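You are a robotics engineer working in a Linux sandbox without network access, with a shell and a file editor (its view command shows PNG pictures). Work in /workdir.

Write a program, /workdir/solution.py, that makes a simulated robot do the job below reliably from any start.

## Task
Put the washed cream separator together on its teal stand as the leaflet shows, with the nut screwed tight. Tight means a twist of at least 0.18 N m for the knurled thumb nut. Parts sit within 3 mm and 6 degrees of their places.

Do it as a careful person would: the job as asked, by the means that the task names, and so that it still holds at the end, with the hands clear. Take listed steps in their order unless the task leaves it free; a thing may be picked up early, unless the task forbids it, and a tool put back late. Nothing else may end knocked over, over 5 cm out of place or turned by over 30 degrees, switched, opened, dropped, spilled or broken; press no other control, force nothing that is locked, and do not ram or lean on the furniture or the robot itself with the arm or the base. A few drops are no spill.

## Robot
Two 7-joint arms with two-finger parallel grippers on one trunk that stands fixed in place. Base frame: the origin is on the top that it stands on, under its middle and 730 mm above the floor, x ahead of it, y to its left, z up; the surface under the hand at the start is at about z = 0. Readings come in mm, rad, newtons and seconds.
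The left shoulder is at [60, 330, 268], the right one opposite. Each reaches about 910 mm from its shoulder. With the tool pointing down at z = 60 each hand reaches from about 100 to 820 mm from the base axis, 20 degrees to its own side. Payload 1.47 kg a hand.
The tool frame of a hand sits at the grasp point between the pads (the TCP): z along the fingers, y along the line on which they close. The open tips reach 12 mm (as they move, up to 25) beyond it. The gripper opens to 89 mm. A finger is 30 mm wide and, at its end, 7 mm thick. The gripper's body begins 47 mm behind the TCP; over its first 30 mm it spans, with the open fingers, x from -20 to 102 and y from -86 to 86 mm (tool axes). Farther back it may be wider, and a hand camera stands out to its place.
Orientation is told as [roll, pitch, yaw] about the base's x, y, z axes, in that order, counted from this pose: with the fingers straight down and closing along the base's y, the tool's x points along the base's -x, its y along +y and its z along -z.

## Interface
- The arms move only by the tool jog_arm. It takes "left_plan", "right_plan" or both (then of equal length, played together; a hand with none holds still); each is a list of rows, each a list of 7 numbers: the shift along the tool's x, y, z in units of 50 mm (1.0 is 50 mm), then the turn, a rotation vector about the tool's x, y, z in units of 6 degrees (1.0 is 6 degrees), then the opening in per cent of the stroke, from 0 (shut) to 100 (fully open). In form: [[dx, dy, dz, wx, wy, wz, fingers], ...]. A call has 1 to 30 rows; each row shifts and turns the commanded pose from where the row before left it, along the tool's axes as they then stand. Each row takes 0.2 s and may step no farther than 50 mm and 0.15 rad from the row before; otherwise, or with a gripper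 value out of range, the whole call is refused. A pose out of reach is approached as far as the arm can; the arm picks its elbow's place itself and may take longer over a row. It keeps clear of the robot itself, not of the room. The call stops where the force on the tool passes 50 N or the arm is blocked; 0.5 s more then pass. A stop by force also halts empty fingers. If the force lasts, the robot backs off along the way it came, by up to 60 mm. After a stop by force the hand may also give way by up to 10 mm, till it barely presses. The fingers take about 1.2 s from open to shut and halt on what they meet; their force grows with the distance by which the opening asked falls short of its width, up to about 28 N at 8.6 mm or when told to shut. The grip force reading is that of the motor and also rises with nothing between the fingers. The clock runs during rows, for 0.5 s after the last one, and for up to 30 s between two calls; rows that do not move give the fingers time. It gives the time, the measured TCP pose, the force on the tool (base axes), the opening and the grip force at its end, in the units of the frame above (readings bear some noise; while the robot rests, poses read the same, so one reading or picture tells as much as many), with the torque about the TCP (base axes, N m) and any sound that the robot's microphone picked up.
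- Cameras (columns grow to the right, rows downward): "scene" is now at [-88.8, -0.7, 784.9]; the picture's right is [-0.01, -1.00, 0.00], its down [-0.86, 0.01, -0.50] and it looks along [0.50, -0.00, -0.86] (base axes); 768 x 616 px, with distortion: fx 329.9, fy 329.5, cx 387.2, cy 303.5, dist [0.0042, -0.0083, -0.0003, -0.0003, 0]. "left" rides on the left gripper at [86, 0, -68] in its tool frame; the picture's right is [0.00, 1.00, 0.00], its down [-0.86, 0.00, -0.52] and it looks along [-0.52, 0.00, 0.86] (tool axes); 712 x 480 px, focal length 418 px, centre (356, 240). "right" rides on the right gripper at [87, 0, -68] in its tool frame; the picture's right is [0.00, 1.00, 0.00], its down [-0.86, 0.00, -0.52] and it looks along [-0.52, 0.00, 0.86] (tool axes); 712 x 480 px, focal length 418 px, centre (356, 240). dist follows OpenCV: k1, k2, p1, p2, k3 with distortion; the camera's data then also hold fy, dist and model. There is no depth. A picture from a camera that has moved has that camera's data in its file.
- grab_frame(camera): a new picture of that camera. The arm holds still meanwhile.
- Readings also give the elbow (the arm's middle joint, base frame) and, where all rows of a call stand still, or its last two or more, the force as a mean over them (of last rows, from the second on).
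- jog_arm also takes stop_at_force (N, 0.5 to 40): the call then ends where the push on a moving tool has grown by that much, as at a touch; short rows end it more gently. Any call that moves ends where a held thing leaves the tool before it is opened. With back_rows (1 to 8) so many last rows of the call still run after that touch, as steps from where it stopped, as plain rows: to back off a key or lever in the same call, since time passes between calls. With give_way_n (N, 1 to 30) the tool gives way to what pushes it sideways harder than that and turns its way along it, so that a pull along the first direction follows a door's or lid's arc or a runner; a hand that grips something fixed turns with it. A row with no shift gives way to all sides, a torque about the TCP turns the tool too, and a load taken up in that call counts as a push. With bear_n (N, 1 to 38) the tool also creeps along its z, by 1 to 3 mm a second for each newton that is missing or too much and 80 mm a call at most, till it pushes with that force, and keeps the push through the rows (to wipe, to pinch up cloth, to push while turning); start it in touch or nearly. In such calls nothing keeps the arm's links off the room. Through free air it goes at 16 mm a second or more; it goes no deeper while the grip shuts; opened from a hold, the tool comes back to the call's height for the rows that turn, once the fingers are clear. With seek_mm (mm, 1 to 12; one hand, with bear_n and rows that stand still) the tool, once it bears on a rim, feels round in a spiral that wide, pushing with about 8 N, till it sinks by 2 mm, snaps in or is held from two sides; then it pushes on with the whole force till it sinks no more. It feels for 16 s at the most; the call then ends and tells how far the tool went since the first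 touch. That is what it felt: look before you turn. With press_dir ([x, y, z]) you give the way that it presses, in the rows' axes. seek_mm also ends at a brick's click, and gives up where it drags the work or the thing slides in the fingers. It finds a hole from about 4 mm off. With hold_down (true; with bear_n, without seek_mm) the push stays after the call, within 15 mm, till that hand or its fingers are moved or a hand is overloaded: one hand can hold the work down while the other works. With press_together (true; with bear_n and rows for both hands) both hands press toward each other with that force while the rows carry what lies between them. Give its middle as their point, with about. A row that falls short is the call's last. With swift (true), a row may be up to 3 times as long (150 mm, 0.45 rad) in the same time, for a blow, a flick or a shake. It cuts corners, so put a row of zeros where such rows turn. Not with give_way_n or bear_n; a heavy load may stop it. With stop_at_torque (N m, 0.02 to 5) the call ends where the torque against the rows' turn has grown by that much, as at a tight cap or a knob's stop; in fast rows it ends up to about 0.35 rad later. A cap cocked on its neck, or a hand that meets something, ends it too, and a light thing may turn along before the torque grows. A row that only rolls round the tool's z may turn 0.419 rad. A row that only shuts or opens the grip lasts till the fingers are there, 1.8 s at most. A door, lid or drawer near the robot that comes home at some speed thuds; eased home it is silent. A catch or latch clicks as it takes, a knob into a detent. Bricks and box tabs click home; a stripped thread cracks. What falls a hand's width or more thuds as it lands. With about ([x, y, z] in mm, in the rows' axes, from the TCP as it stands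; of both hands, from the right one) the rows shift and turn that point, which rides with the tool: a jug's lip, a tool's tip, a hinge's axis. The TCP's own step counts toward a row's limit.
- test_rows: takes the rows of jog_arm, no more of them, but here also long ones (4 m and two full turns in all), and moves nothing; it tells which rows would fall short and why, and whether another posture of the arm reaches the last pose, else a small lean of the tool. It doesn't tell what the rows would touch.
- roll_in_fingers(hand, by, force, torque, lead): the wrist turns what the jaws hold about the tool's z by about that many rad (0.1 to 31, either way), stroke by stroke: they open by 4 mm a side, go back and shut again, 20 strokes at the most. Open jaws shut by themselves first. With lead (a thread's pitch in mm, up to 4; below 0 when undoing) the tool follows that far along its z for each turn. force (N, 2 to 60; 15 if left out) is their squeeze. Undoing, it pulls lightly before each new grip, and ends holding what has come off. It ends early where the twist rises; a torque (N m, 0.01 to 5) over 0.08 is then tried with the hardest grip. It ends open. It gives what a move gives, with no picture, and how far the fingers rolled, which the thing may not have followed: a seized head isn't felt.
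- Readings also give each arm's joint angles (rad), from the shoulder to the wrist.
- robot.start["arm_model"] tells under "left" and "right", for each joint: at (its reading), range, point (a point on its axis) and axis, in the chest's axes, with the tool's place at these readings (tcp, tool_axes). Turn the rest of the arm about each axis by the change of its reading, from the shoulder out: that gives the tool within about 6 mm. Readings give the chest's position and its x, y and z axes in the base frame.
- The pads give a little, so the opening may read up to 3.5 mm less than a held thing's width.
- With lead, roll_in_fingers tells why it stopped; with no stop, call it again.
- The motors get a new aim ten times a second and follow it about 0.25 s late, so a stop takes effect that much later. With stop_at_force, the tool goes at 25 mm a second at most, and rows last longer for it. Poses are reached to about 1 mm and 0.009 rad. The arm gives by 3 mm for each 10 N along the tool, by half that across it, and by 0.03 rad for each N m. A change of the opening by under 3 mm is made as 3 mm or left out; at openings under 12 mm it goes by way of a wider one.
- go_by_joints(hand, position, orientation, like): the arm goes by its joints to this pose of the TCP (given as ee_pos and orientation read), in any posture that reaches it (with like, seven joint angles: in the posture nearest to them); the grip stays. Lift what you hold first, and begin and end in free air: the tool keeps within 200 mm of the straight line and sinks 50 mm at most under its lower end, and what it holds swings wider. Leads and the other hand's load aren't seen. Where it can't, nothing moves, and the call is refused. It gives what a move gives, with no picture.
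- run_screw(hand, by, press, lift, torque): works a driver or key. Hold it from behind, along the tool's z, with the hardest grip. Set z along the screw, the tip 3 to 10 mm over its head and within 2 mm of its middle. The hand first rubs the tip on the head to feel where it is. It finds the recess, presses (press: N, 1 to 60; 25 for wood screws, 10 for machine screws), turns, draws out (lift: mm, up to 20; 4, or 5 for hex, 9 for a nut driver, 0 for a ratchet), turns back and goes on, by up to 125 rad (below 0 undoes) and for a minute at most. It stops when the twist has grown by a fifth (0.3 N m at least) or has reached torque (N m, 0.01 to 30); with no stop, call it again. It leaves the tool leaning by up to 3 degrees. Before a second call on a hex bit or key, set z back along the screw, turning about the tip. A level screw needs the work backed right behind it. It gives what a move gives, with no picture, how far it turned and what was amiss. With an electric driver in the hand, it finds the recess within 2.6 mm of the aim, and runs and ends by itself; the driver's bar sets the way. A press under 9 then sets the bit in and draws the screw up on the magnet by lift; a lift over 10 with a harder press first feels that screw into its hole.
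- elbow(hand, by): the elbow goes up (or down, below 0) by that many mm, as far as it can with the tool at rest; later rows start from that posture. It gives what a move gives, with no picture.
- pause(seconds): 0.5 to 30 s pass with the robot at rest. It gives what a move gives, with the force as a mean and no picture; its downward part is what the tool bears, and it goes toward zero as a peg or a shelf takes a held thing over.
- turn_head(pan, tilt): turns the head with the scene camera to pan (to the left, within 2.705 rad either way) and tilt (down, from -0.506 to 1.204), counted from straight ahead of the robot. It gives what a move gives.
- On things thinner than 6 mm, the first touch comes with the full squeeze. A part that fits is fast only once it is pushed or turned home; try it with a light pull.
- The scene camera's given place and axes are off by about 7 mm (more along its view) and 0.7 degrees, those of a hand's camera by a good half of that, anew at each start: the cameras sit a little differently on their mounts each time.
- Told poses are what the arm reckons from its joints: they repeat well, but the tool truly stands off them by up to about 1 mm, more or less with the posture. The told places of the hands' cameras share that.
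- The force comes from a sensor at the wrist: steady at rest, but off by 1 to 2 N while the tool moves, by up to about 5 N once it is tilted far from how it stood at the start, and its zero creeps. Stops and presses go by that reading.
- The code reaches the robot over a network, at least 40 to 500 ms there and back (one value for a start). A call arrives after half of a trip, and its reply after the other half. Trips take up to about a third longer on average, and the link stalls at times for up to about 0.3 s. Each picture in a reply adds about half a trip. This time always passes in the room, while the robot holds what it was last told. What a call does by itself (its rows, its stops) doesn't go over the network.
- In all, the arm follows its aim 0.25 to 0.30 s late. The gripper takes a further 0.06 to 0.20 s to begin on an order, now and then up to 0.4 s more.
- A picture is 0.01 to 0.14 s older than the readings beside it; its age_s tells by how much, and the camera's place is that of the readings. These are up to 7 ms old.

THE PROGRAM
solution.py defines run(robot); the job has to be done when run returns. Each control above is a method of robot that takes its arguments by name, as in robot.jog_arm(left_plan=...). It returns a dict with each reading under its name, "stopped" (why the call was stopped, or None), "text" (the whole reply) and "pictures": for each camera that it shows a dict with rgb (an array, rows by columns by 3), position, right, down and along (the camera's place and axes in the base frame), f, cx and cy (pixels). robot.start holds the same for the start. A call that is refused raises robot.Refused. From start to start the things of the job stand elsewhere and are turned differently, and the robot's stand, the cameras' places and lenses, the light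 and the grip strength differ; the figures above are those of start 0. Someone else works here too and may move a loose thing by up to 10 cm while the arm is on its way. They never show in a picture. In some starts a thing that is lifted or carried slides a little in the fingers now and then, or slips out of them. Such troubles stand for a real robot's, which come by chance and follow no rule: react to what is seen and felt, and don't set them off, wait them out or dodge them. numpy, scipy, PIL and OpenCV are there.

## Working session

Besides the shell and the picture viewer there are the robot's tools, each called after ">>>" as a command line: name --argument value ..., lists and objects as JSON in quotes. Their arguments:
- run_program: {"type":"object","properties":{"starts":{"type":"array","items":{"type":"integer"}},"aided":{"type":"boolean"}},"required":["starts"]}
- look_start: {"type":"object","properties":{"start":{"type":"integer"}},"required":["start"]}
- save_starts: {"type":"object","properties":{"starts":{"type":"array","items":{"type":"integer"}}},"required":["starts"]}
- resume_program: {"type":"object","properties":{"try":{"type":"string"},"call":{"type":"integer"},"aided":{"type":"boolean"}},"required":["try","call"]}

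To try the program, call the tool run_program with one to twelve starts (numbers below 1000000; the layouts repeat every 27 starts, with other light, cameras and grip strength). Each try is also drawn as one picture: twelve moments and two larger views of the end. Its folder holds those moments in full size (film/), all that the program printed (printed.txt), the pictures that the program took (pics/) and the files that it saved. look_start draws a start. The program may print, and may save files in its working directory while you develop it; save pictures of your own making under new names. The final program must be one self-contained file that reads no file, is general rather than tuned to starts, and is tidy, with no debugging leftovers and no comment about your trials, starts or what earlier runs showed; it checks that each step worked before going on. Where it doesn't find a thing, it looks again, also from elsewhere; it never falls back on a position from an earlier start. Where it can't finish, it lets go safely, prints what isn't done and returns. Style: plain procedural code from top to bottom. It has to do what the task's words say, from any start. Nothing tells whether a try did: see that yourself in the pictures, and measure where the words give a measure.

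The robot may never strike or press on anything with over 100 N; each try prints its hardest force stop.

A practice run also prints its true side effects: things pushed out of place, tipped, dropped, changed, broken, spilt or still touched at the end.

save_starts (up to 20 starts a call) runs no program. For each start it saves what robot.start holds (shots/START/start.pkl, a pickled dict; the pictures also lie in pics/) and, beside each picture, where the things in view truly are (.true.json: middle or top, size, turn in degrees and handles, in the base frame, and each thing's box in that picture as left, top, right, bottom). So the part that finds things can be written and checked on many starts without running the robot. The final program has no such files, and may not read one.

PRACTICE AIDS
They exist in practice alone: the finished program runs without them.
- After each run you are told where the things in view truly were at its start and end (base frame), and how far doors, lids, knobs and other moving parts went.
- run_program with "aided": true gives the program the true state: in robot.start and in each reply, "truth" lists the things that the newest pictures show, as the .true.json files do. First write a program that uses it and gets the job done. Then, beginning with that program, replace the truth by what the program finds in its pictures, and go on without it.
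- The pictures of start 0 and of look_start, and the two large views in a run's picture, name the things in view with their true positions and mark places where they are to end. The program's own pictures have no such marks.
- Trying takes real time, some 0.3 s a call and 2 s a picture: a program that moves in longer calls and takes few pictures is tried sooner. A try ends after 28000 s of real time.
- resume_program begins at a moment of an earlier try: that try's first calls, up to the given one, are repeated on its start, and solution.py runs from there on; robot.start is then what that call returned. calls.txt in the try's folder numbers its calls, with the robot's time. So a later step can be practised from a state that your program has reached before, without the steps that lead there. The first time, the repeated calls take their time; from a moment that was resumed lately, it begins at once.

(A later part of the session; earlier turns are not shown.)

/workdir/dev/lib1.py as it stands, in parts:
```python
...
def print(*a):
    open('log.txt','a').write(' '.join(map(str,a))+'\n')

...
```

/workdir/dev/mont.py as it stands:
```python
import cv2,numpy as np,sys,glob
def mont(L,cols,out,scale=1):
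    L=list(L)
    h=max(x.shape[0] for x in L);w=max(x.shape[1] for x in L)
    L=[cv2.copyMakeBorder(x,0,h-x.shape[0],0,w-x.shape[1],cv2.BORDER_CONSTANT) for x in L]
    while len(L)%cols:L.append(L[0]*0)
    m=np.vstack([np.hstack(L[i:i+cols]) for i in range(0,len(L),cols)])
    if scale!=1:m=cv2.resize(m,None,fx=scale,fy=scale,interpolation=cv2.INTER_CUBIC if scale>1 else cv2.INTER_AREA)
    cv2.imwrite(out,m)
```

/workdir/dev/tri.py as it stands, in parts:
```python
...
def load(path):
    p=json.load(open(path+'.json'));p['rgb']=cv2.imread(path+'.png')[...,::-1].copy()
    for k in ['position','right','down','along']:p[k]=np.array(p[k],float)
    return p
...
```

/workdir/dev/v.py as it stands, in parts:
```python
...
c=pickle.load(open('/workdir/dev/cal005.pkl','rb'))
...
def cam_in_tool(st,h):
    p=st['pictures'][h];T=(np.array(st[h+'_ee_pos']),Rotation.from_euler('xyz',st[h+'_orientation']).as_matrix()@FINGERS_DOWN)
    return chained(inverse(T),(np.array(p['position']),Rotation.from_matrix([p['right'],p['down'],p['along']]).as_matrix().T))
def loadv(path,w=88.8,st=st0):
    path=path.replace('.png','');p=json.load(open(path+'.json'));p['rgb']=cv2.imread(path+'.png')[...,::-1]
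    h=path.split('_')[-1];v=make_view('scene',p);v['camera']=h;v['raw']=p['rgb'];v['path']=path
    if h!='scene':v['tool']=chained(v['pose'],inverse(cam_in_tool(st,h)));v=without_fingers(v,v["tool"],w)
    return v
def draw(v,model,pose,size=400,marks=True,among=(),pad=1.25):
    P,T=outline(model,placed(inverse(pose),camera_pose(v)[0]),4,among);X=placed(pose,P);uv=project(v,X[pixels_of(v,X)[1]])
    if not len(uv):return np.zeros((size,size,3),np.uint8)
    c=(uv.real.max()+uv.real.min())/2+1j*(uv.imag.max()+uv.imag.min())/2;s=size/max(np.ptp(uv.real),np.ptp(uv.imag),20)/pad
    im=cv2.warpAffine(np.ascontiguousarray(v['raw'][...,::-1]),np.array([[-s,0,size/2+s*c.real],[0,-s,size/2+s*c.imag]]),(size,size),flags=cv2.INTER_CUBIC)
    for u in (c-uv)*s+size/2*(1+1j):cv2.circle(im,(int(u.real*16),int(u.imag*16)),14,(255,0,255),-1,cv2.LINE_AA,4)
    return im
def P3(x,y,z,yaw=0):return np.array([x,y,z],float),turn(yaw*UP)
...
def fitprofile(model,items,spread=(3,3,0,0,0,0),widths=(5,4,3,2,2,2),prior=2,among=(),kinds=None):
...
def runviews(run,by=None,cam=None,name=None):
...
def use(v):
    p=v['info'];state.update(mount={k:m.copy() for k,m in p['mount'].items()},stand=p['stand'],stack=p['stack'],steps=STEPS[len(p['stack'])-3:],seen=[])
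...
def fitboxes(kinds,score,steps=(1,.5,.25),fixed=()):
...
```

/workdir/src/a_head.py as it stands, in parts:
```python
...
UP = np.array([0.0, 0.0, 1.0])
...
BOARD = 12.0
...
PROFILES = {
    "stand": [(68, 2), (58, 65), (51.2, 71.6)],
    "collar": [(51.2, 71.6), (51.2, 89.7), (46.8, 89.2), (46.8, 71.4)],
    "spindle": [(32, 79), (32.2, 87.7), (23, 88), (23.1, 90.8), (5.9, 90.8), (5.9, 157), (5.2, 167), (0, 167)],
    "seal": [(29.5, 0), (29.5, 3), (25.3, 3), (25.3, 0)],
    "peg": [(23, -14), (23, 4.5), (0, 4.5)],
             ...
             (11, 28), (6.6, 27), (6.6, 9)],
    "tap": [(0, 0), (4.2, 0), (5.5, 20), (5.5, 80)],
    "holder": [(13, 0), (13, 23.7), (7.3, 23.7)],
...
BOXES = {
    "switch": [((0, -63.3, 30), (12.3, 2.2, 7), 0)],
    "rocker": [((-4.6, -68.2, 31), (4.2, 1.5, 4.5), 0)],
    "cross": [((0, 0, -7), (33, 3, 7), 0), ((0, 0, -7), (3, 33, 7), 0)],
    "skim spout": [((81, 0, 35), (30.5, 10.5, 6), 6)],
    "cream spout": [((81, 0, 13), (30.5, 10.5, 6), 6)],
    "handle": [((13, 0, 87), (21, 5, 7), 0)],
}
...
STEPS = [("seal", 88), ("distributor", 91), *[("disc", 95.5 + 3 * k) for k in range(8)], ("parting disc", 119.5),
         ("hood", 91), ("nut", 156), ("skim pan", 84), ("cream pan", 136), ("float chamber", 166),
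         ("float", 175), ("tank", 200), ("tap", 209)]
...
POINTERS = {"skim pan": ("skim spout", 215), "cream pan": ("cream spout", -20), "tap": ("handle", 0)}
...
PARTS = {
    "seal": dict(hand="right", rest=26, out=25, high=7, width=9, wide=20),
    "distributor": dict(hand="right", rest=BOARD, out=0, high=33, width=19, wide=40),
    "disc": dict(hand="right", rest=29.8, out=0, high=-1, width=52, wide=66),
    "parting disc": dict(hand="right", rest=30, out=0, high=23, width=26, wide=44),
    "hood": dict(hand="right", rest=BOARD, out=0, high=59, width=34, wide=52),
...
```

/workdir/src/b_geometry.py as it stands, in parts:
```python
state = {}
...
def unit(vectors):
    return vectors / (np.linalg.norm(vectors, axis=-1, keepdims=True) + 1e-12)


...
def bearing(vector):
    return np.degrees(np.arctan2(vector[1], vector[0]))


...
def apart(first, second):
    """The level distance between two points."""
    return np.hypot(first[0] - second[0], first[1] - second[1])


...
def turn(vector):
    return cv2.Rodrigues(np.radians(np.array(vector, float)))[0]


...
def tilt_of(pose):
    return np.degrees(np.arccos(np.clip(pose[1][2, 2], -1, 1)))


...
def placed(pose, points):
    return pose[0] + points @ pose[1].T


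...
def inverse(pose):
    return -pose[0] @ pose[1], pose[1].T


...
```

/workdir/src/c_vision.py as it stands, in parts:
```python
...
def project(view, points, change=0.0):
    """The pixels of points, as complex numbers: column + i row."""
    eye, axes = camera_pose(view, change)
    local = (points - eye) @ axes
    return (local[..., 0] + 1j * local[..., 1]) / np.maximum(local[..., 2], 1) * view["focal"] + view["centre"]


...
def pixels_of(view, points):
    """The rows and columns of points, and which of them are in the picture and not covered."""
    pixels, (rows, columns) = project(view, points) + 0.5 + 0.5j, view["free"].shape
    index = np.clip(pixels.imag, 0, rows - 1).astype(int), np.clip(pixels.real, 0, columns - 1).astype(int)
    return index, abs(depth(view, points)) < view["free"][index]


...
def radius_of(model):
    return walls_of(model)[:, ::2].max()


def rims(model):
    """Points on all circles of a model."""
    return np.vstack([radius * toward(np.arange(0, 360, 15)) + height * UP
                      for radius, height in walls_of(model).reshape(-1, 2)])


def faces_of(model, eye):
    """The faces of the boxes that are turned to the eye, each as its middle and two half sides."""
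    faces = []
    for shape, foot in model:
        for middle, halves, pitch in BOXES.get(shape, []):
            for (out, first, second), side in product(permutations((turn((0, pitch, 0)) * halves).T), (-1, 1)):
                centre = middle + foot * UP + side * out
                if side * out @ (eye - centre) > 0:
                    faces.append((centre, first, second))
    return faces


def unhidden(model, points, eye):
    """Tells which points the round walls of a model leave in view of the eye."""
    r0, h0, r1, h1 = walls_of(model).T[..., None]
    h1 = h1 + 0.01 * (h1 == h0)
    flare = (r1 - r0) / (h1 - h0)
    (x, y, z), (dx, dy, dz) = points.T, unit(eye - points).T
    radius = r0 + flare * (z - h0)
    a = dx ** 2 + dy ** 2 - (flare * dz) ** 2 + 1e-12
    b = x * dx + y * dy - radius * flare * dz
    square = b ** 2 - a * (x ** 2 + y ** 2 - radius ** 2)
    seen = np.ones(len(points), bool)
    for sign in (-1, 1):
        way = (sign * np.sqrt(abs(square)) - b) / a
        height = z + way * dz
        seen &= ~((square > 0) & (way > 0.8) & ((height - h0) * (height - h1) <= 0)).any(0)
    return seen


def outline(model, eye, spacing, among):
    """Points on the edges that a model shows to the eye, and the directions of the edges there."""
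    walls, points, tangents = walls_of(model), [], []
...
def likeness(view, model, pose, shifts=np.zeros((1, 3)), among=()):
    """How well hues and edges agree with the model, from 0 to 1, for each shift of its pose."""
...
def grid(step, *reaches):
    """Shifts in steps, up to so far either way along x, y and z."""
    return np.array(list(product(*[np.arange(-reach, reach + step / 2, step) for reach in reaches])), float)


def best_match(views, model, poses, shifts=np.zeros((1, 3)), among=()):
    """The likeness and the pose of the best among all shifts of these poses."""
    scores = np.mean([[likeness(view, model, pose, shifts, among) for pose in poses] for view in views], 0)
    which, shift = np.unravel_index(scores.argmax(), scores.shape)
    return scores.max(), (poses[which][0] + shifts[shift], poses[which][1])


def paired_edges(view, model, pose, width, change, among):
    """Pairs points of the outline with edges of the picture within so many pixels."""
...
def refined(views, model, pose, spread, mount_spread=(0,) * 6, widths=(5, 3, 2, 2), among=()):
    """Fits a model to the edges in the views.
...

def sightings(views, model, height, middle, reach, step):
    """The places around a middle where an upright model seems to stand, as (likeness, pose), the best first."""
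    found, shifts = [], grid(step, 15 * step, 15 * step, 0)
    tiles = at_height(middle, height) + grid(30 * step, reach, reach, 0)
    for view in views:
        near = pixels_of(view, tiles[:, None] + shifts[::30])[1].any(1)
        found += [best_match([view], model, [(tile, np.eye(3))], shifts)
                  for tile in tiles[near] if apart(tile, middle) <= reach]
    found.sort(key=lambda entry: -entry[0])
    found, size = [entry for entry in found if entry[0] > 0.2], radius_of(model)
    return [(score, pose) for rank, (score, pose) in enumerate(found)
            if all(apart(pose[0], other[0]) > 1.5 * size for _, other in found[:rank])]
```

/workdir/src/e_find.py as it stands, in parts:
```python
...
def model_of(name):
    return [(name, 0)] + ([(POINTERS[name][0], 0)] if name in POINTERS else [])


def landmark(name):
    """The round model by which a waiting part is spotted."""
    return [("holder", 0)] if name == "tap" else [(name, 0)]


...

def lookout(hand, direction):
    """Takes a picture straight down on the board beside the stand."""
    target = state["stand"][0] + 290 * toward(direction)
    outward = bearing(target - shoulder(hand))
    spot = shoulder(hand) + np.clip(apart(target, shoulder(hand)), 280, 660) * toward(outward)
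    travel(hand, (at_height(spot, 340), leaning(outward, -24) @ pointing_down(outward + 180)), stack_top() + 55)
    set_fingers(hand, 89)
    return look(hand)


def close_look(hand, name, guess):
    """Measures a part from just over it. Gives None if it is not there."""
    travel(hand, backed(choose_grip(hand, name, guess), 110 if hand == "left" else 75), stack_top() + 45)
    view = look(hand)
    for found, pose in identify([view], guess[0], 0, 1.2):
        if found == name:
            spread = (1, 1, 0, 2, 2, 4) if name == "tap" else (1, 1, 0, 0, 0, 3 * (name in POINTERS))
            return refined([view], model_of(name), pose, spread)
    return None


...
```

View /workdir/dev/o.png

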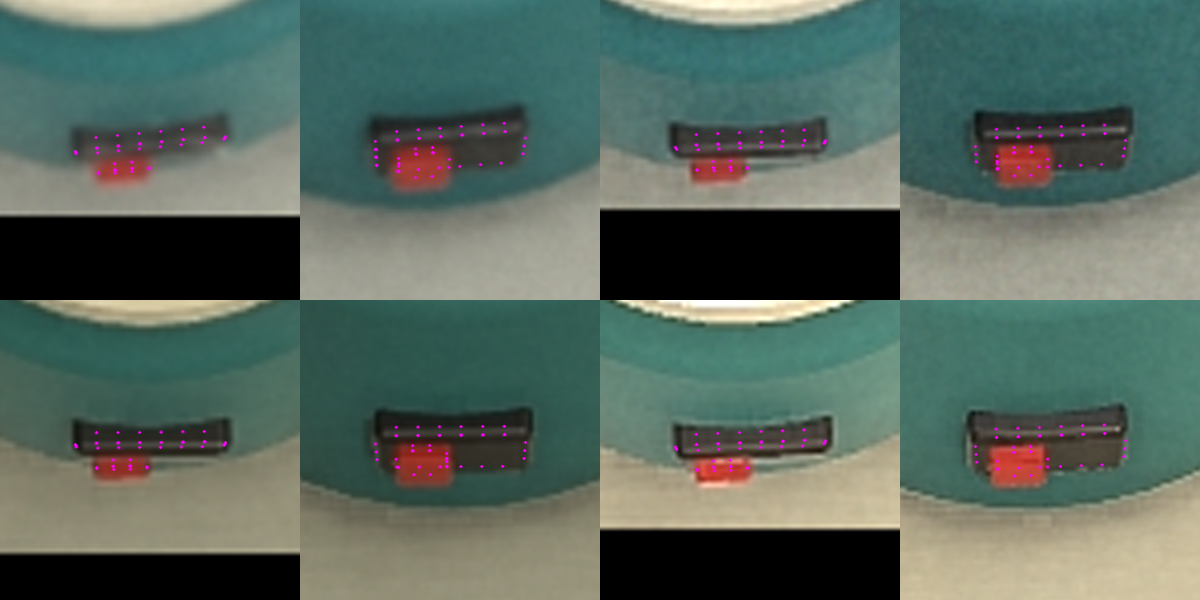

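```bash
cd /workdir; cat > dev/t1.py <<'E'
exec(open('/workdir/dev/v.py').read())
ims=[]
for run in ['034_start0','035_start20']:
    for v in runviews(run,by=['lookout'],cam='left')[:3]:
        print([t['name'] for t in v['info']['truth']])
        ims.append(cv2.resize(v['raw'][...,::-1],None,fx=.7,fy=.7))
cv2.imwrite('dev/o.png',np.vstack([np.hstack(ims[i:i+3]) for i in (0,3)]))
E
python dev/t1.py
```

```text
['separator stand', 'rubber bowl seal', 'milk distributor', 'cone disc', 'cone disc', 'cone disc', 'cone disc', 'cone disc', 'cone disc', 'cone disc', 'cone disc', 'brass parting disc', 'bowl hood', 'skim milk pan', 'cream pan', 'float chamber']
['separator stand', 'rubber bowl seal', 'milk distributor', 'cone disc', 'cone disc', 'cone disc', 'cone disc', 'cone disc', 'cone disc', 'cone disc', 'cone disc', 'brass parting disc', 'bowl hood', 'skim milk pan', 'cream pan', 'float chamber']
['separator stand', 'rubber bowl seal', 'milk distributor', 'cone disc', 'cone disc', 'cone disc', 'cone disc', 'cone disc', 'cone disc', 'cone disc', 'cone disc', 'brass parting disc', 'bowl hood', 'skim milk pan', 'cream pan', 'float chamber']Traceback (most recent call last):
  File "/workdir/dev/t1.py", line 7, in <module>
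    cv2.imwrite('dev/o.png',np.vstack([np.hstack(ims[i:i+3]) for i in (0,3)]))
                                       ~~~~~~~~~^^^^^^^^^^^^
    return _nx.concatenate(arrs, 1, dtype=dtype, casting=casting)
           ~~~~~~~~~~~~~~~^^^^^^^^^^^^^^^^^^^^^^^^^^^^^^^^^^^^^^^
ValueError: need at least one array to concatenate
```

View /workdir/dev/o.png

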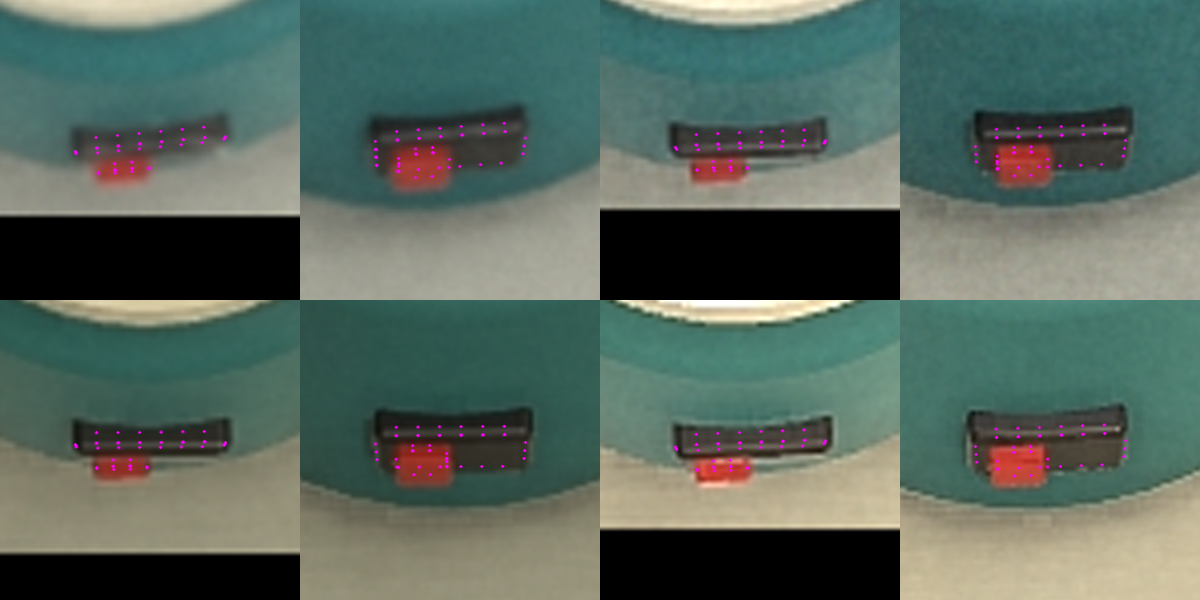

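```bash
cd /workdir; cat > dev/t1.py <<'E'
exec(open('/workdir/dev/v.py').read())
ims=[]
for run in ['034_start0','035_start9']:
    for v in runviews(run,by=['lookout'],cam='left')[:3]:
        ims.append(cv2.resize(v['raw'][...,::-1],None,fx=.7,fy=.7))
cv2.imwrite('dev/o.png',np.vstack([np.hstack(ims[i:i+3]) for i in (0,3)]))
E
rm dev/o.png; python dev/t1.py
```

```text
(no output)
```

View /workdir/dev/o.png

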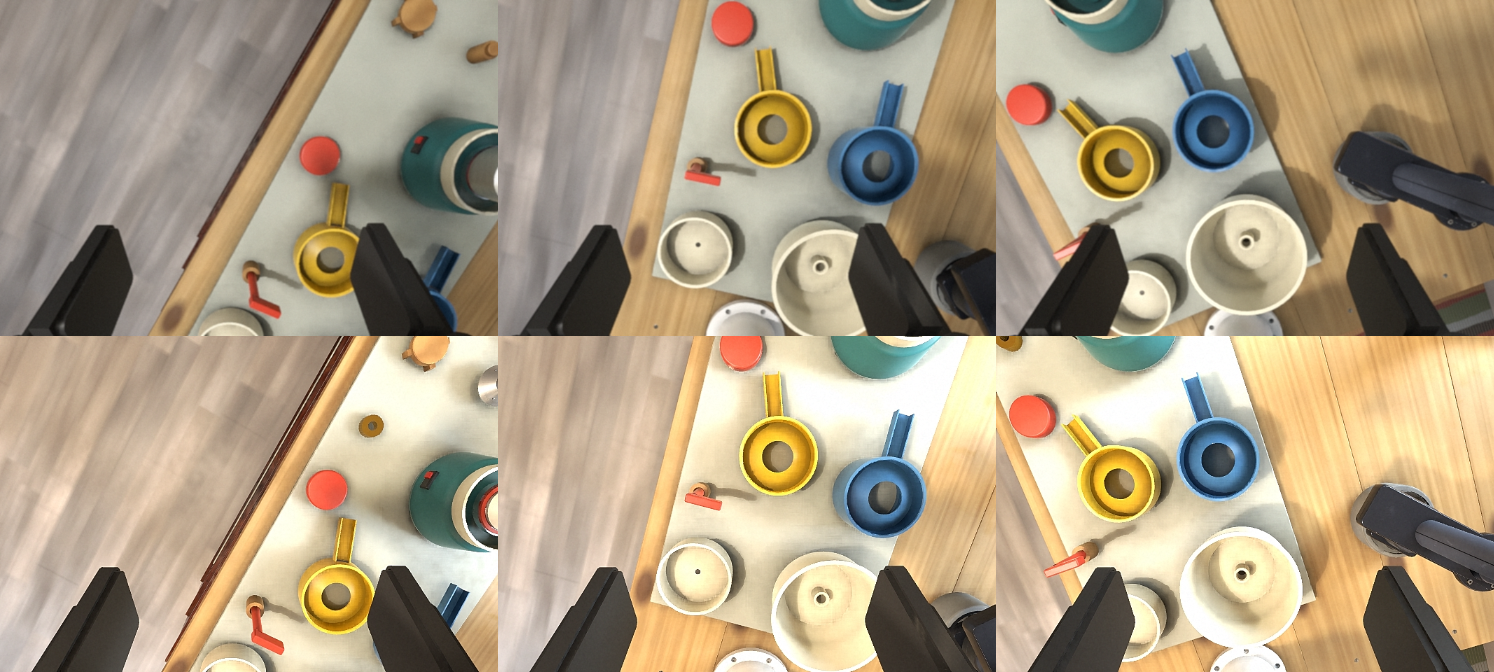

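```bash
cd /workdir; python - <<'E'
p='src/c_vision.py';s=open(p).read()
s=s.replace('''def sightings(views, model, height, middle, reach, step):
    """The places around a middle where an upright model seems to stand, as (likeness, pose), the best first."""''','''def sightings(views, model, height, middle, reach, step, stances=(np.eye(3),)):
    """The places around a middle where a model seems to stand, as (likeness, pose), the best first."""''')
s=s.replace("best_match([view], model, [(tile, np.eye(3))], shifts)","best_match([view], model, [(tile, axes) for axes in stances], shifts)")
open(p,'w').write(s)
E
cat > dev/t1.py <<'E'
exec(open('/workdir/dev/v.py').read())
import time
ims=[];M=model_of('tap');ST=[turn(a*UP)@turn((0,5,0)) for a in range(0,360,15)];I=[]
for run in ['034_start0']+['035_start%d'%s for s in (1,2,9,15)]:
    V=runviews(run,by=['lookout'],cam='left')[:3];use(V[0]);t=time.time()
    F=sightings(V,M,12,state['stand'][0],600,2.5,ST)
    print(run,round(time.time()-t),[(round(s,2),p[0].round(),round(bearing(p[1][:,0]))) for s,p in F[:4]])
    p=F[0][1]
    s,p=best_match(V,M,[(p[0],turn(a*UP)@p[1]) for a in range(-10,11,2)],grid(1,5,5,0))
    p=refined(V,M,p,(1,1,0,2,2,4));print('   ',p[0].round(1),round(tilt_of(p),1),round(bearing(p[1][:,2])),round(bearing(p[1][:,0])),[likeness(v,M,p)[0].round(2) for v in V])
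    I+=[(v,p) for v in V]
    ims+=[draw(v,M,p,280) for v in V]
cv2.imwrite('dev/o.png',np.hstack([np.vstack(ims[i:i+3]) for i in range(0,15,3)]))
E
rm dev/o.png; python dev/t1.py
```

```text
034_start0 18 [(np.float64(0.35), array([339., 250.,  12.]), -135), (np.float64(0.22), array([469.,  90.,  12.]), 45), (np.float64(0.21), array([501., 105.,  12.]), 75)]
    [336.9 250.8  12. ] 4.6 -129 -134 [np.float64(0.39), np.float64(0.28), np.float64(0.0)]
035_start1 18 [(np.float64(0.34), array([354., 252.,  12.]), -135), (np.float64(0.25), array([512., 100.,  12.]), 75), (np.float64(0.25), array([474.,  87.,  12.]), 150), (np.float64(0.24), array([477., 125.,  12.]), -45)]
    [357.8 250.3  11.9] 5.2 -153 -135 [np.float64(0.38), np.float64(0.27), np.float64(0.0)]
035_start2 18 [(np.float64(0.37), array([384., 238.,  12.]), -135), (np.float64(0.28), array([502.,  65.,  12.]), 150), (np.float64(0.27), array([664.,  53.,  12.]), 135), (np.float64(0.25), array([534.,  78.,  12.]), 75)]
    [386.5 235.1  11.9] 4.7 -154 -137 [np.float64(0.41), np.float64(0.34), np.float64(0.24)]
035_start9 14 [(np.float64(0.41), array([369., 241.,  12.]), -135), (np.float64(0.39), array([669.,  61.,  12.]), 135), (np.float64(0.33), array([594., 136.,  12.]), -45), (np.float64(0.32), array([427., 298.,  12.]), -45)]
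    [367.6 243.5  11.9] 3.1 -141 -125 [np.float64(0.2), np.float64(0.21), np.float64(0.26)]
035_start15 14 [(np.float64(0.32), array([388., 208.,  12.]), -135), (np.float64(0.25), array([518.,  50.,  12.]), 150), (np.float64(0.24), array([391., 218.,  12.]), -135), (np.float64(0.22), array([551.,  63.,  12.]), 75)]
    [387.3 210.   11.9] 3.3 -130 -132 [np.float64(0.31), np.float64(0.21), np.float64(0.13)]
```

View /workdir/dev/o.png

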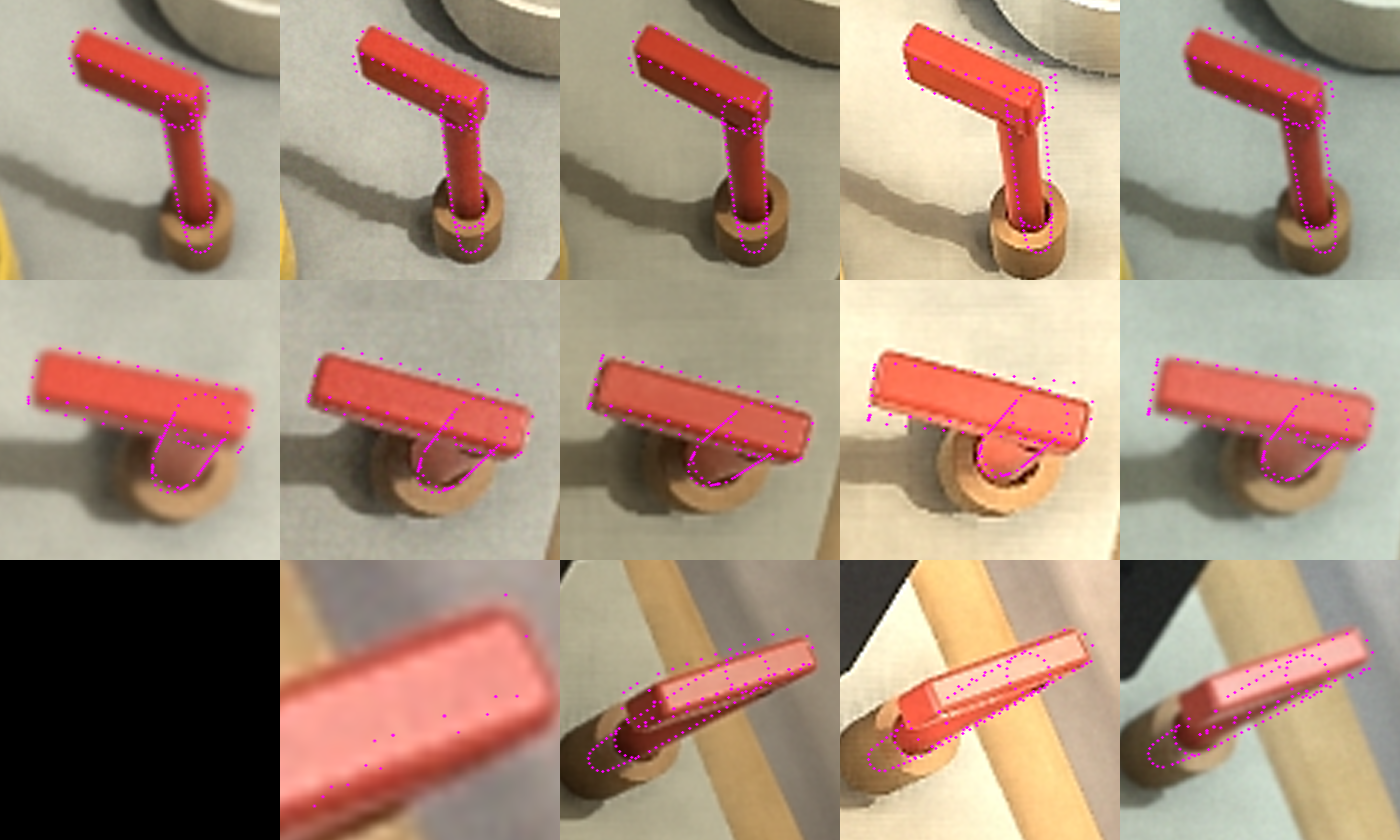

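```bash
cd /workdir; python - <<'E'
p='src/c_vision.py';s=open(p).read()
old=s[s.index('def faces_of'):s.index('def unhidden')]
new='''def boxes_of(model):
    """The boxes of a model, each as its middle and its three half sides."""
    return [(middle + foot * UP, (turn((0, pitch, 0)) * halves).T)
            for shape, foot in model for middle, halves, pitch in BOXES.get(shape, [])]


def faces_of(model, eye):
    """The faces of the boxes that are turned to the eye, each as its middle and two half sides."""
    return [(middle + side * out, first, second) for middle, sides in boxes_of(model)
            for (out, first, second), side in product(permutations(sides), (-1, 1))
            if side * out @ (eye - middle - side * out) > 0]


'''
s=s.replace(old,new)
s=s.replace('"""Tells which points the round walls of a model leave in view of the eye."""','"""Tells which points a model leaves in view of the eye."""')
s=s.replace('''(height - h1) <= 0)).any(0)
    return seen''','''(height - h1) <= 0)).any(0)
    for middle, sides in boxes_of(model):
        start, ray = np.array([points - middle, unit(eye - points)]) @ np.linalg.inv(sides)
        enters, leaves = np.sort([(side - start) / (ray + 1e-12) for side in (-1, 1)], axis=0)
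        seen &= leaves.min(1) < np.maximum(enters.max(1), 0.8)
    return seen''')
open(p,'w').write(s)
E
cat > dev/t1.py <<'E'
exec(open('/workdir/dev/v.py').read())
ims=[];M=model_of('tap');p0=(np.array([336.9,250.8,12]),turn(-134*UP)@turn((0,5,0)))
for f in sorted(glob.glob('runs/0[0-3][0-9]_start0/pics/*left.png')):
    if f[5:8] not in('005','027','028','029','030','031','032'):continue
    q=json.load(open(f[:-4]+'.json'));c=placed(p0,np.array([10,0,70.]))-q['position'];z=c@q['along']
    if 0<z<260 and abs(c@q['right']/z)<.7 and abs(c@q['down']/z)<.5:
        v=loadv(f);im=draw(v,M,p0,240,among=[('holder',0)]);cv2.putText(im,f[5:8]+f[-13:-9],(3,14),0,.5,(0,0,0));ims.append(im)
print(len(ims));ims+=[ims[0]*0]*18
cv2.imwrite('dev/o.png',np.vstack([np.hstack(ims[i:i+6]) for i in range(0,18,6)]))
E
rm dev/o.png; python dev/t1.py
```

```text
18
```

View /workdir/dev/o.png

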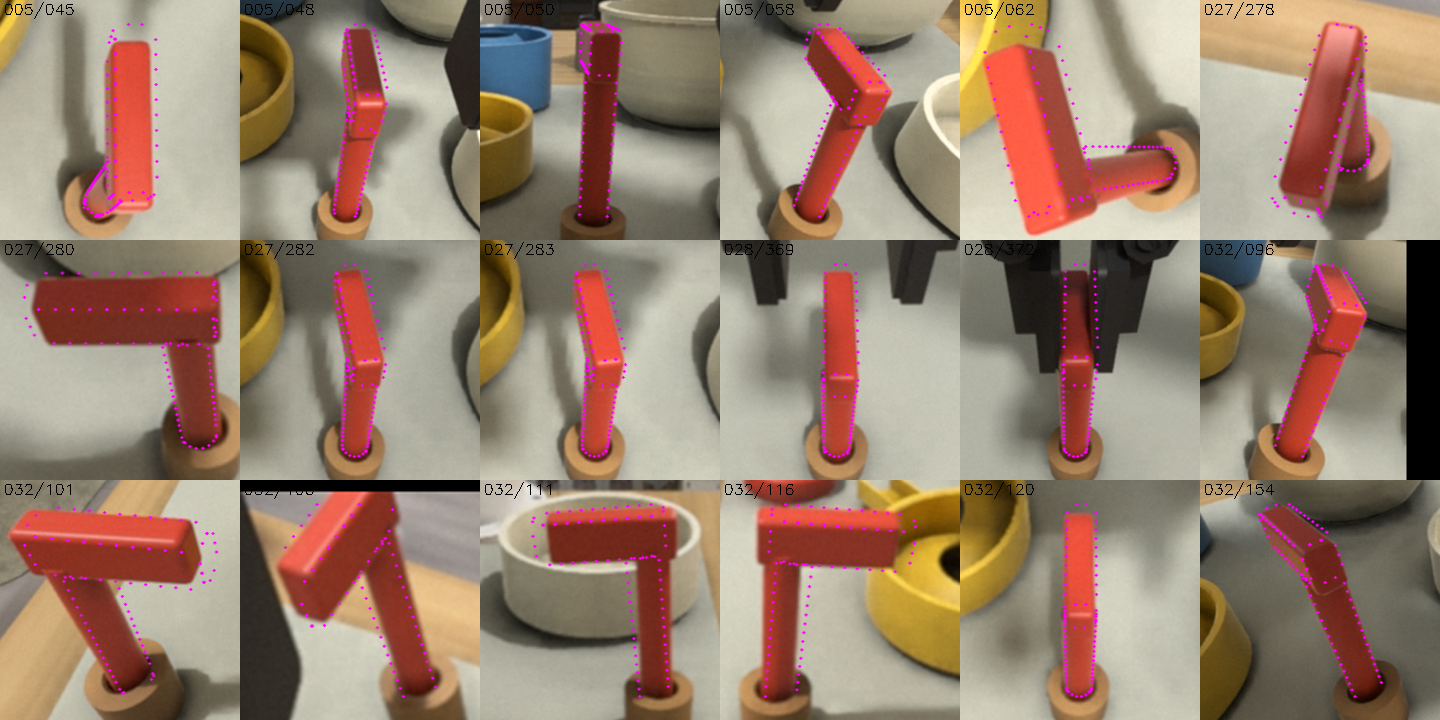

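```bash
cd /workdir; cat > dev/t1.py <<'E'
exec(open('/workdir/dev/v.py').read())
M=model_of('tap');A=[('holder',0)];p=(np.array([336.9,250.8,12]),turn(-134*UP)@turn((0,3,0)))
V=[loadv(f'runs/032_start0/pics/{n:03d}_left') for n in (96,101,106,111,116,120,154)]
BOXES['handle']=[((14,0,87.5),(21,4.5,7),0)];PROFILES['tap']=[(4.2,0),(5.5,20),(5.5,80.5)]
for _ in range(2):
    p=refined(V,M,p,(1,1,0,2,2,4),among=A,widths=(8,6,4,3,2))
    Ps=[refined([v],M,p,(.3,.3,0,0,0,0),among=A) for v in V]
    fitboxes(['handle'],lambda:np.mean([-np.mean(np.minimum(abs(((project(v,placed(q,X))-U)*N.conj()).real),1.5)) for v,q in zip(V,Ps) for X,N,U in [paired_edges(v,M,q,3,0,A)]]),steps=(.5,.25))
print(p[0].round(1),tilt_of(p),bearing(p[1][:,2]),bearing(p[1][:,0]),[likeness(v,M,q,among=A)[0].round(2) for v,q in zip(V,Ps)])
fitprofile(M,[[V,p]],spread=(.1,.1,0,0,0,0),among=A,kinds=['tap'])
h=refined(V,A,P3(337,251,12),(2,2,0,0,0,0),among=[('tap',0)]);print(h[0],placed(inverse((h[0],turn(bearing(p[1][:,0])*UP))),p[0]))
ims=[draw(v,M,q,300,among=A) for v,q in zip(V,Ps)];ims+=[ims[0]*0]*18
cv2.imwrite('dev/o.png',np.vstack([np.hstack(ims[i:i+4]) for i in range(0,8,4)]))
E
rm dev/o.png; python dev/t1.py; grep -h -i "tap\|stopper" -A12 shots/*/pics/*.true.json | head -30
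```

```text
-0.751 {'handle': [([13.2, 0.0, 86.9], [21.2, 4.5, 7.1], 0)]}
-0.622 {'handle': [([13.4, 0.0, 86.8], [21.6, 4.5, 7.2], 0)]}
[337.9 251.8  12. ] 3.7413380965975174 -127.94812269981784 -133.27501218073758 [np.float64(0.73), np.float64(0.57), np.float64(0.59), np.float64(0.65), np.float64(0.63), np.float64(0.67), np.float64(0.66)]
tap (4.2,-0.0|0.2) (5.8,19.7|0.5) (5.8,81.4|0.5)
[337.03770842 250.63050028  12.        ] [-1.46472202 -0.18525239  0.04467258]
```

View /workdir/dev/o.png

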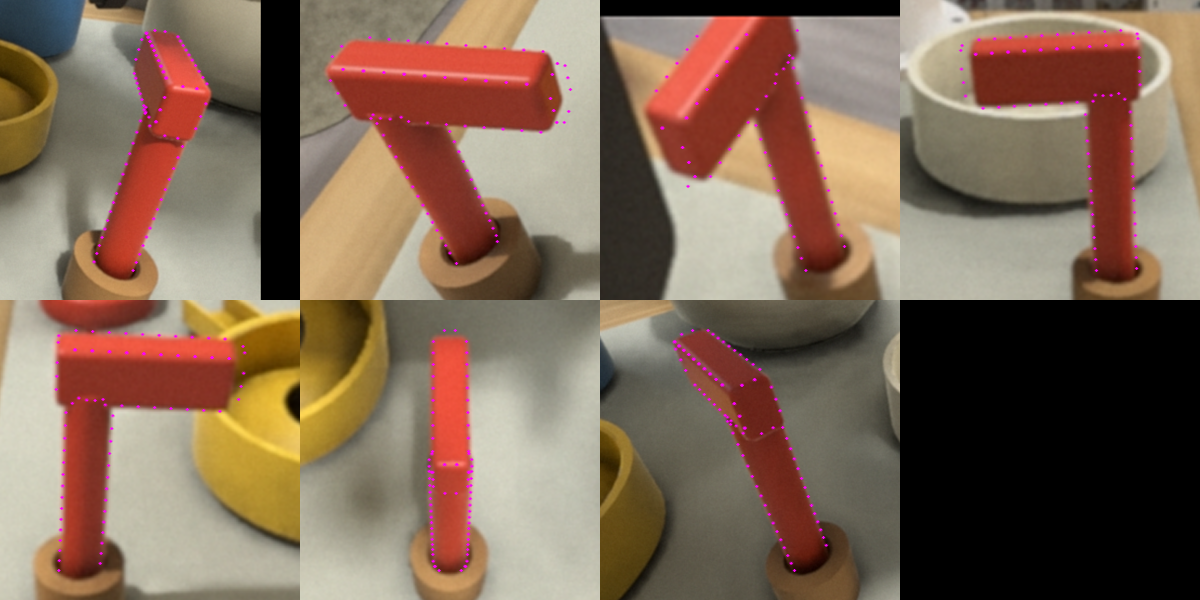

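```bash
cd /workdir; sed -i 's/"tap": \[(0, 0), (4.2, 0), (5.5, 20), (5.5, 80)\]/"tap": [(4.2, 0), (5.8, 20), (5.8, 81)]/; s/"handle": \[((13, 0, 87), (21, 5, 7), 0)\]/"handle": [((12, 0, 87), (19.8, 4.6, 6.8), 0)]/' src/a_head.py
cat > dev/t1.py <<'E'
exec(open('/workdir/dev/v.py').read())
import time
ims=[];M=model_of('tap')+[('holder',0)];ST=[turn(a*UP)@turn((0,3.5,0)) for a in range(0,360,12)];I=[]
for run in ['034_start0']+['035_start%d'%s for s in (1,2,9,15)]:
    V=runviews(run,by=['lookout'],cam='left')[:3];use(V[0]);t=time.time()
    F=sightings(V,M,12,state['stand'][0],600,2.5,ST)
    print(run,round(time.time()-t),[(float(round(s,2)),p[0].round().tolist(),round(bearing(p[1][:,0]))) for s,p in F[:4]])
    for v in V:
        p=F[0][1]
        s,p=best_match([v],M,[(p[0],turn(a*UP)@p[1]) for a in range(-10,11,2)],grid(1,5,5,0))
        p=refined([v],M,p,(1,1,0,0,0,4),widths=(3,2));print('   ',round(s,2),p[0].round(1),round(bearing(p[1][:,0])),likeness(v,M,p)[0].round(2))
E
python dev/t1.py
```

```text
034_start0 50 [(0.62, [336.0, 250.0, 12.0], -132), (0.37, [561.0, -137.0, 12.0], -168), (0.29, [294.0, 385.0, 12.0], 108), (0.29, [651.0, 53.0, 12.0], 132)]
    0.59 [336.6 250.2  12. ] -131 0.59
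    0.36 [336.7 251.   12. ] -133 0.33
    0.0 [331.  245.3  12. ] -142 0.0
035_start1 49 [(0.62, [354.0, 252.0, 12.0], -132), (0.29, [299.0, 387.0, 12.0], -120), (0.27, [564.0, 145.0, 12.0], 132), (0.26, [647.0, 57.0, 12.0], 132)]
    0.7 [354.4 251.   12. ] -135 0.71
    0.45 [354.8 249.3  12. ] -136 0.42
    0.37 [356.7 247.8  12. ] -137 0.36
035_start2 40 [(0.64, [384.0, 235.0, 12.0], -144), (0.32, [584.0, 123.0, 12.0], 132), (0.31, [497.0, 68.0, 12.0], 144), (0.29, [672.0, 30.0, 12.0], 132)]
    0.75 [384.2 235.7  12. ] -138 0.73
    0.47 [384.5 234.8  12. ] -138 0.46
    0.61 [385.6 234.   12. ] -138 0.63
035_start9 37 [(0.71, [369.0, 241.0, 12.0], -132), (0.46, [639.0, 73.0, 12.0], 132), (0.39, [597.0, 116.0, 12.0], 132), (0.32, [427.0, 298.0, 12.0], -36)]
    0.75 [369.4 240.5  12. ] -133 0.73
    0.53 [368.8 242.6  12. ] -134 0.48
    0.64 [366.4 244.3  12. ] -131 0.6
035_start15 41 [(0.61, [388.0, 208.0, 12.0], -132), (0.26, [513.0, 53.0, 12.0], 144), (0.26, [701.0, 5.0, 12.0], 132), (0.21, [548.0, 58.0, 12.0], 72)]
    0.61 [388.2 207.8  12. ] -133 0.6
    0.34 [387.6 209.4  12. ] -134 0.31
    0.48 [385.5 211.   12. ] -123 0.48
```

```bash
cd /workdir; W=330 python dev/sum.py 034
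```

```text
>> 034_start0
   calibrate [-0.17, 1.62, 1.94, -0.08, -0.55, -0.11] <418.7 -64.4 12.0 t0.0 y0.0> v14 v0.81 t37.6 t124.9 OK [0.80 [-0.79, 0.27, 0.8] 1.20] T[418,-64,102] z[100,103] t0 y-168 v0.58 h<-0.9 -0.2 50.7 t2.6 0.62 t153.6 OK [0.64 [1.15, 0.62, 1.22] 0.35] T[420,-64,126] z[103,149] t0 y137 v0.79 h<0.1 -0.1 14.0 t0.0 0.70 OK [0.72 [0.92, 0
  492 END left 1 clock 1102.30:
```

```bash
cd /workdir; python - <<'E'
p='src/c_vision.py';s=open(p).read()
s=s.replace('''def sightings(views, model, height, middle, reach, step, stances=(np.eye(3),)):
    """The places around a middle where a model seems to stand, as (likeness, pose), the best first."""''','''def sightings(views, model, height, middle, reach, step):
    """The places around a middle where an upright model seems to stand, as (likeness, pose), the best first."""''')
s=s.replace("best_match([view], model, [(tile, axes) for axes in stances], shifts)","best_match([view], model, [(tile, np.eye(3))], shifts)")
open(p,'w').write(s)
p='src/e_find.py';s=open(p).read()
old=s[s.index('def landmark'):s.index('def lookout')]
new='''def waiting_model(name):
    return model_of(name) + [("holder", 0)] * (name == "tap")


def fitted(view, name, pose):
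    """The likeness and the pose of a part near a sighting, its spout or handle turned the right way."""
    model, poses = waiting_model(name), [pose]
    if name in POINTERS:
        lean = turn((0, 3.5 * (name == "tap"), 0))
        poses = [(pose[0], turn(angle * UP) @ lean) for angle in range(0, 360, 8 if name == "tap" else 3)]
    pose = best_match([view], model, poses, grid(1.3, 4, 4, 0))[1]
    pose = refined([view], model, pose, (1, 1, 0, 0, 0, 3 * (name in POINTERS)), widths=(3, 2))
    return likeness(view, model, pose)[0], pose


def identify(views, middle, reach, step):
    """The parts that wait around a middle, as (name, pose). Where several would fit, the most alike is taken."""
    waiting, found, parts = [name for name, _ in state["steps"]], [], []
    for name in set(waiting):
        body = [piece for piece in waiting_model(name) if piece[0] in PROFILES]
        for rest in {PARTS[name]["rest"], BOARD}:
            for _, pose in sightings(views, body, rest, middle, reach, step)[:waiting.count(name) + 3]:
                fits = [fitted(view, name, pose) for view in views
                        if pixels_of(view, placed(pose, rims(body)))[1].mean() > 0.6]
                if fits and apart(pose[0], state["stand"][0]) > 60 + radius_of(body):
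                    fits.sort(key=lambda fit: -fit[0])
                    found.append((np.mean([score for score, _ in fits[:2]]), name, fits[0][1]))
    state["scores"] = []
    for score, name, pose in sorted(found, key=lambda entry: -entry[0]):
        alone = all(apart(pose[0], place[0]) > radius_of(model_of(name)) + radius_of(model_of(other)) - 8
                    for other, place in parts)
        if score > 0.4 and alone and name in waiting:
            waiting.remove(name)
            parts.append((name, pose))
            state["scores"].append(score)
    state["found"] = found
    return parts


'''
s=s.replace(old,new)
s=s.replace('''            spread = (1, 1, 0, 2, 2, 4) if name == "tap" else (1, 1, 0, 0, 0, 3 * (name in POINTERS))
            return refined([view], model_of(name), pose, spread)''','''            spread = (1, 1, 0, 1, 1, 4) if name == "tap" else (1, 1, 0, 0, 0, 3 * (name in POINTERS))
            return refined([view], model_of(name), pose, spread, among=waiting_model(name)[2:])''')
open(p,'w').write(s)
E
cat > dev/t1.py <<'E'
exec(open('/workdir/dev/v.py').read())
import time
for run in ['034_start0']+['035_start%d'%s for s in (1,2,9,15)]:
    V=runviews(run,by=['lookout'],cam='left')[:3];use(V[0]);t=time.time();state['steps']=STEPS[-6:]
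    F=identify(V,state['stand'][0],600,2.5)
    print(run,round(time.time()-t),[f'{n[:5]}:{s:.2f}@{p[0][0]:.0f},{p[0][1]:.0f}' for s,n,p in sorted(state['found'],key=lambda e:-e[0])[:10]])
E
python dev/t1.py
```

```text
034_start0 17 ['float:0.87@235,310', 'cream:0.80@330,133', 'skim :0.74@223,42', 'float:0.71@480,111', 'tank:0.67@124,168', 'tap:0.46@337,250', 'tap:0.38@560,-138', 'float:0.35@129,153', 'tap:0.24@295,385', 'tank:0.24@96,308']
035_start1 16 ['float:0.89@256,313', 'cream:0.81@343,132', 'float:0.78@492,102', 'skim :0.75@234,43', 'tank:0.67@139,174', 'tap:0.56@355,251', 'float:0.26@133,154', 'tap:0.24@299,387', 'tap:0.19@-131,-56', 'tap:0.15@558,25']
035_start2 18 ['float:0.89@288,302', 'float:0.83@515,82', 'cream:0.81@367,118', 'skim :0.70@254,34', 'tank:0.68@164,170', 'tap:0.66@384,236', 'float:0.29@161,148', 'tank:0.22@310,304', 'tap:0.15@298,-128', 'tap:0.13@348,349']
035_start9 18 ['float:0.87@268,303', 'cream:0.80@360,125', 'skim :0.73@251,36', 'float:0.66@510,99', 'tap:0.65@369,241', 'tank:0.56@154,162', 'tap:0.34@636,77', 'float:0.25@162,145', 'float:0.22@361,130', 'tap:0.21@191,337']
035_start15 17 ['float:0.88@286,269', 'skim :0.80@271,2', 'cream:0.79@380,92', 'float:0.71@526,69', 'tank:0.69@173,128', 'tap:0.51@388,208', 'float:0.33@168,108', 'tap:0.23@699,4', 'tank:0.22@294,266', 'float:0.21@366,76']
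```

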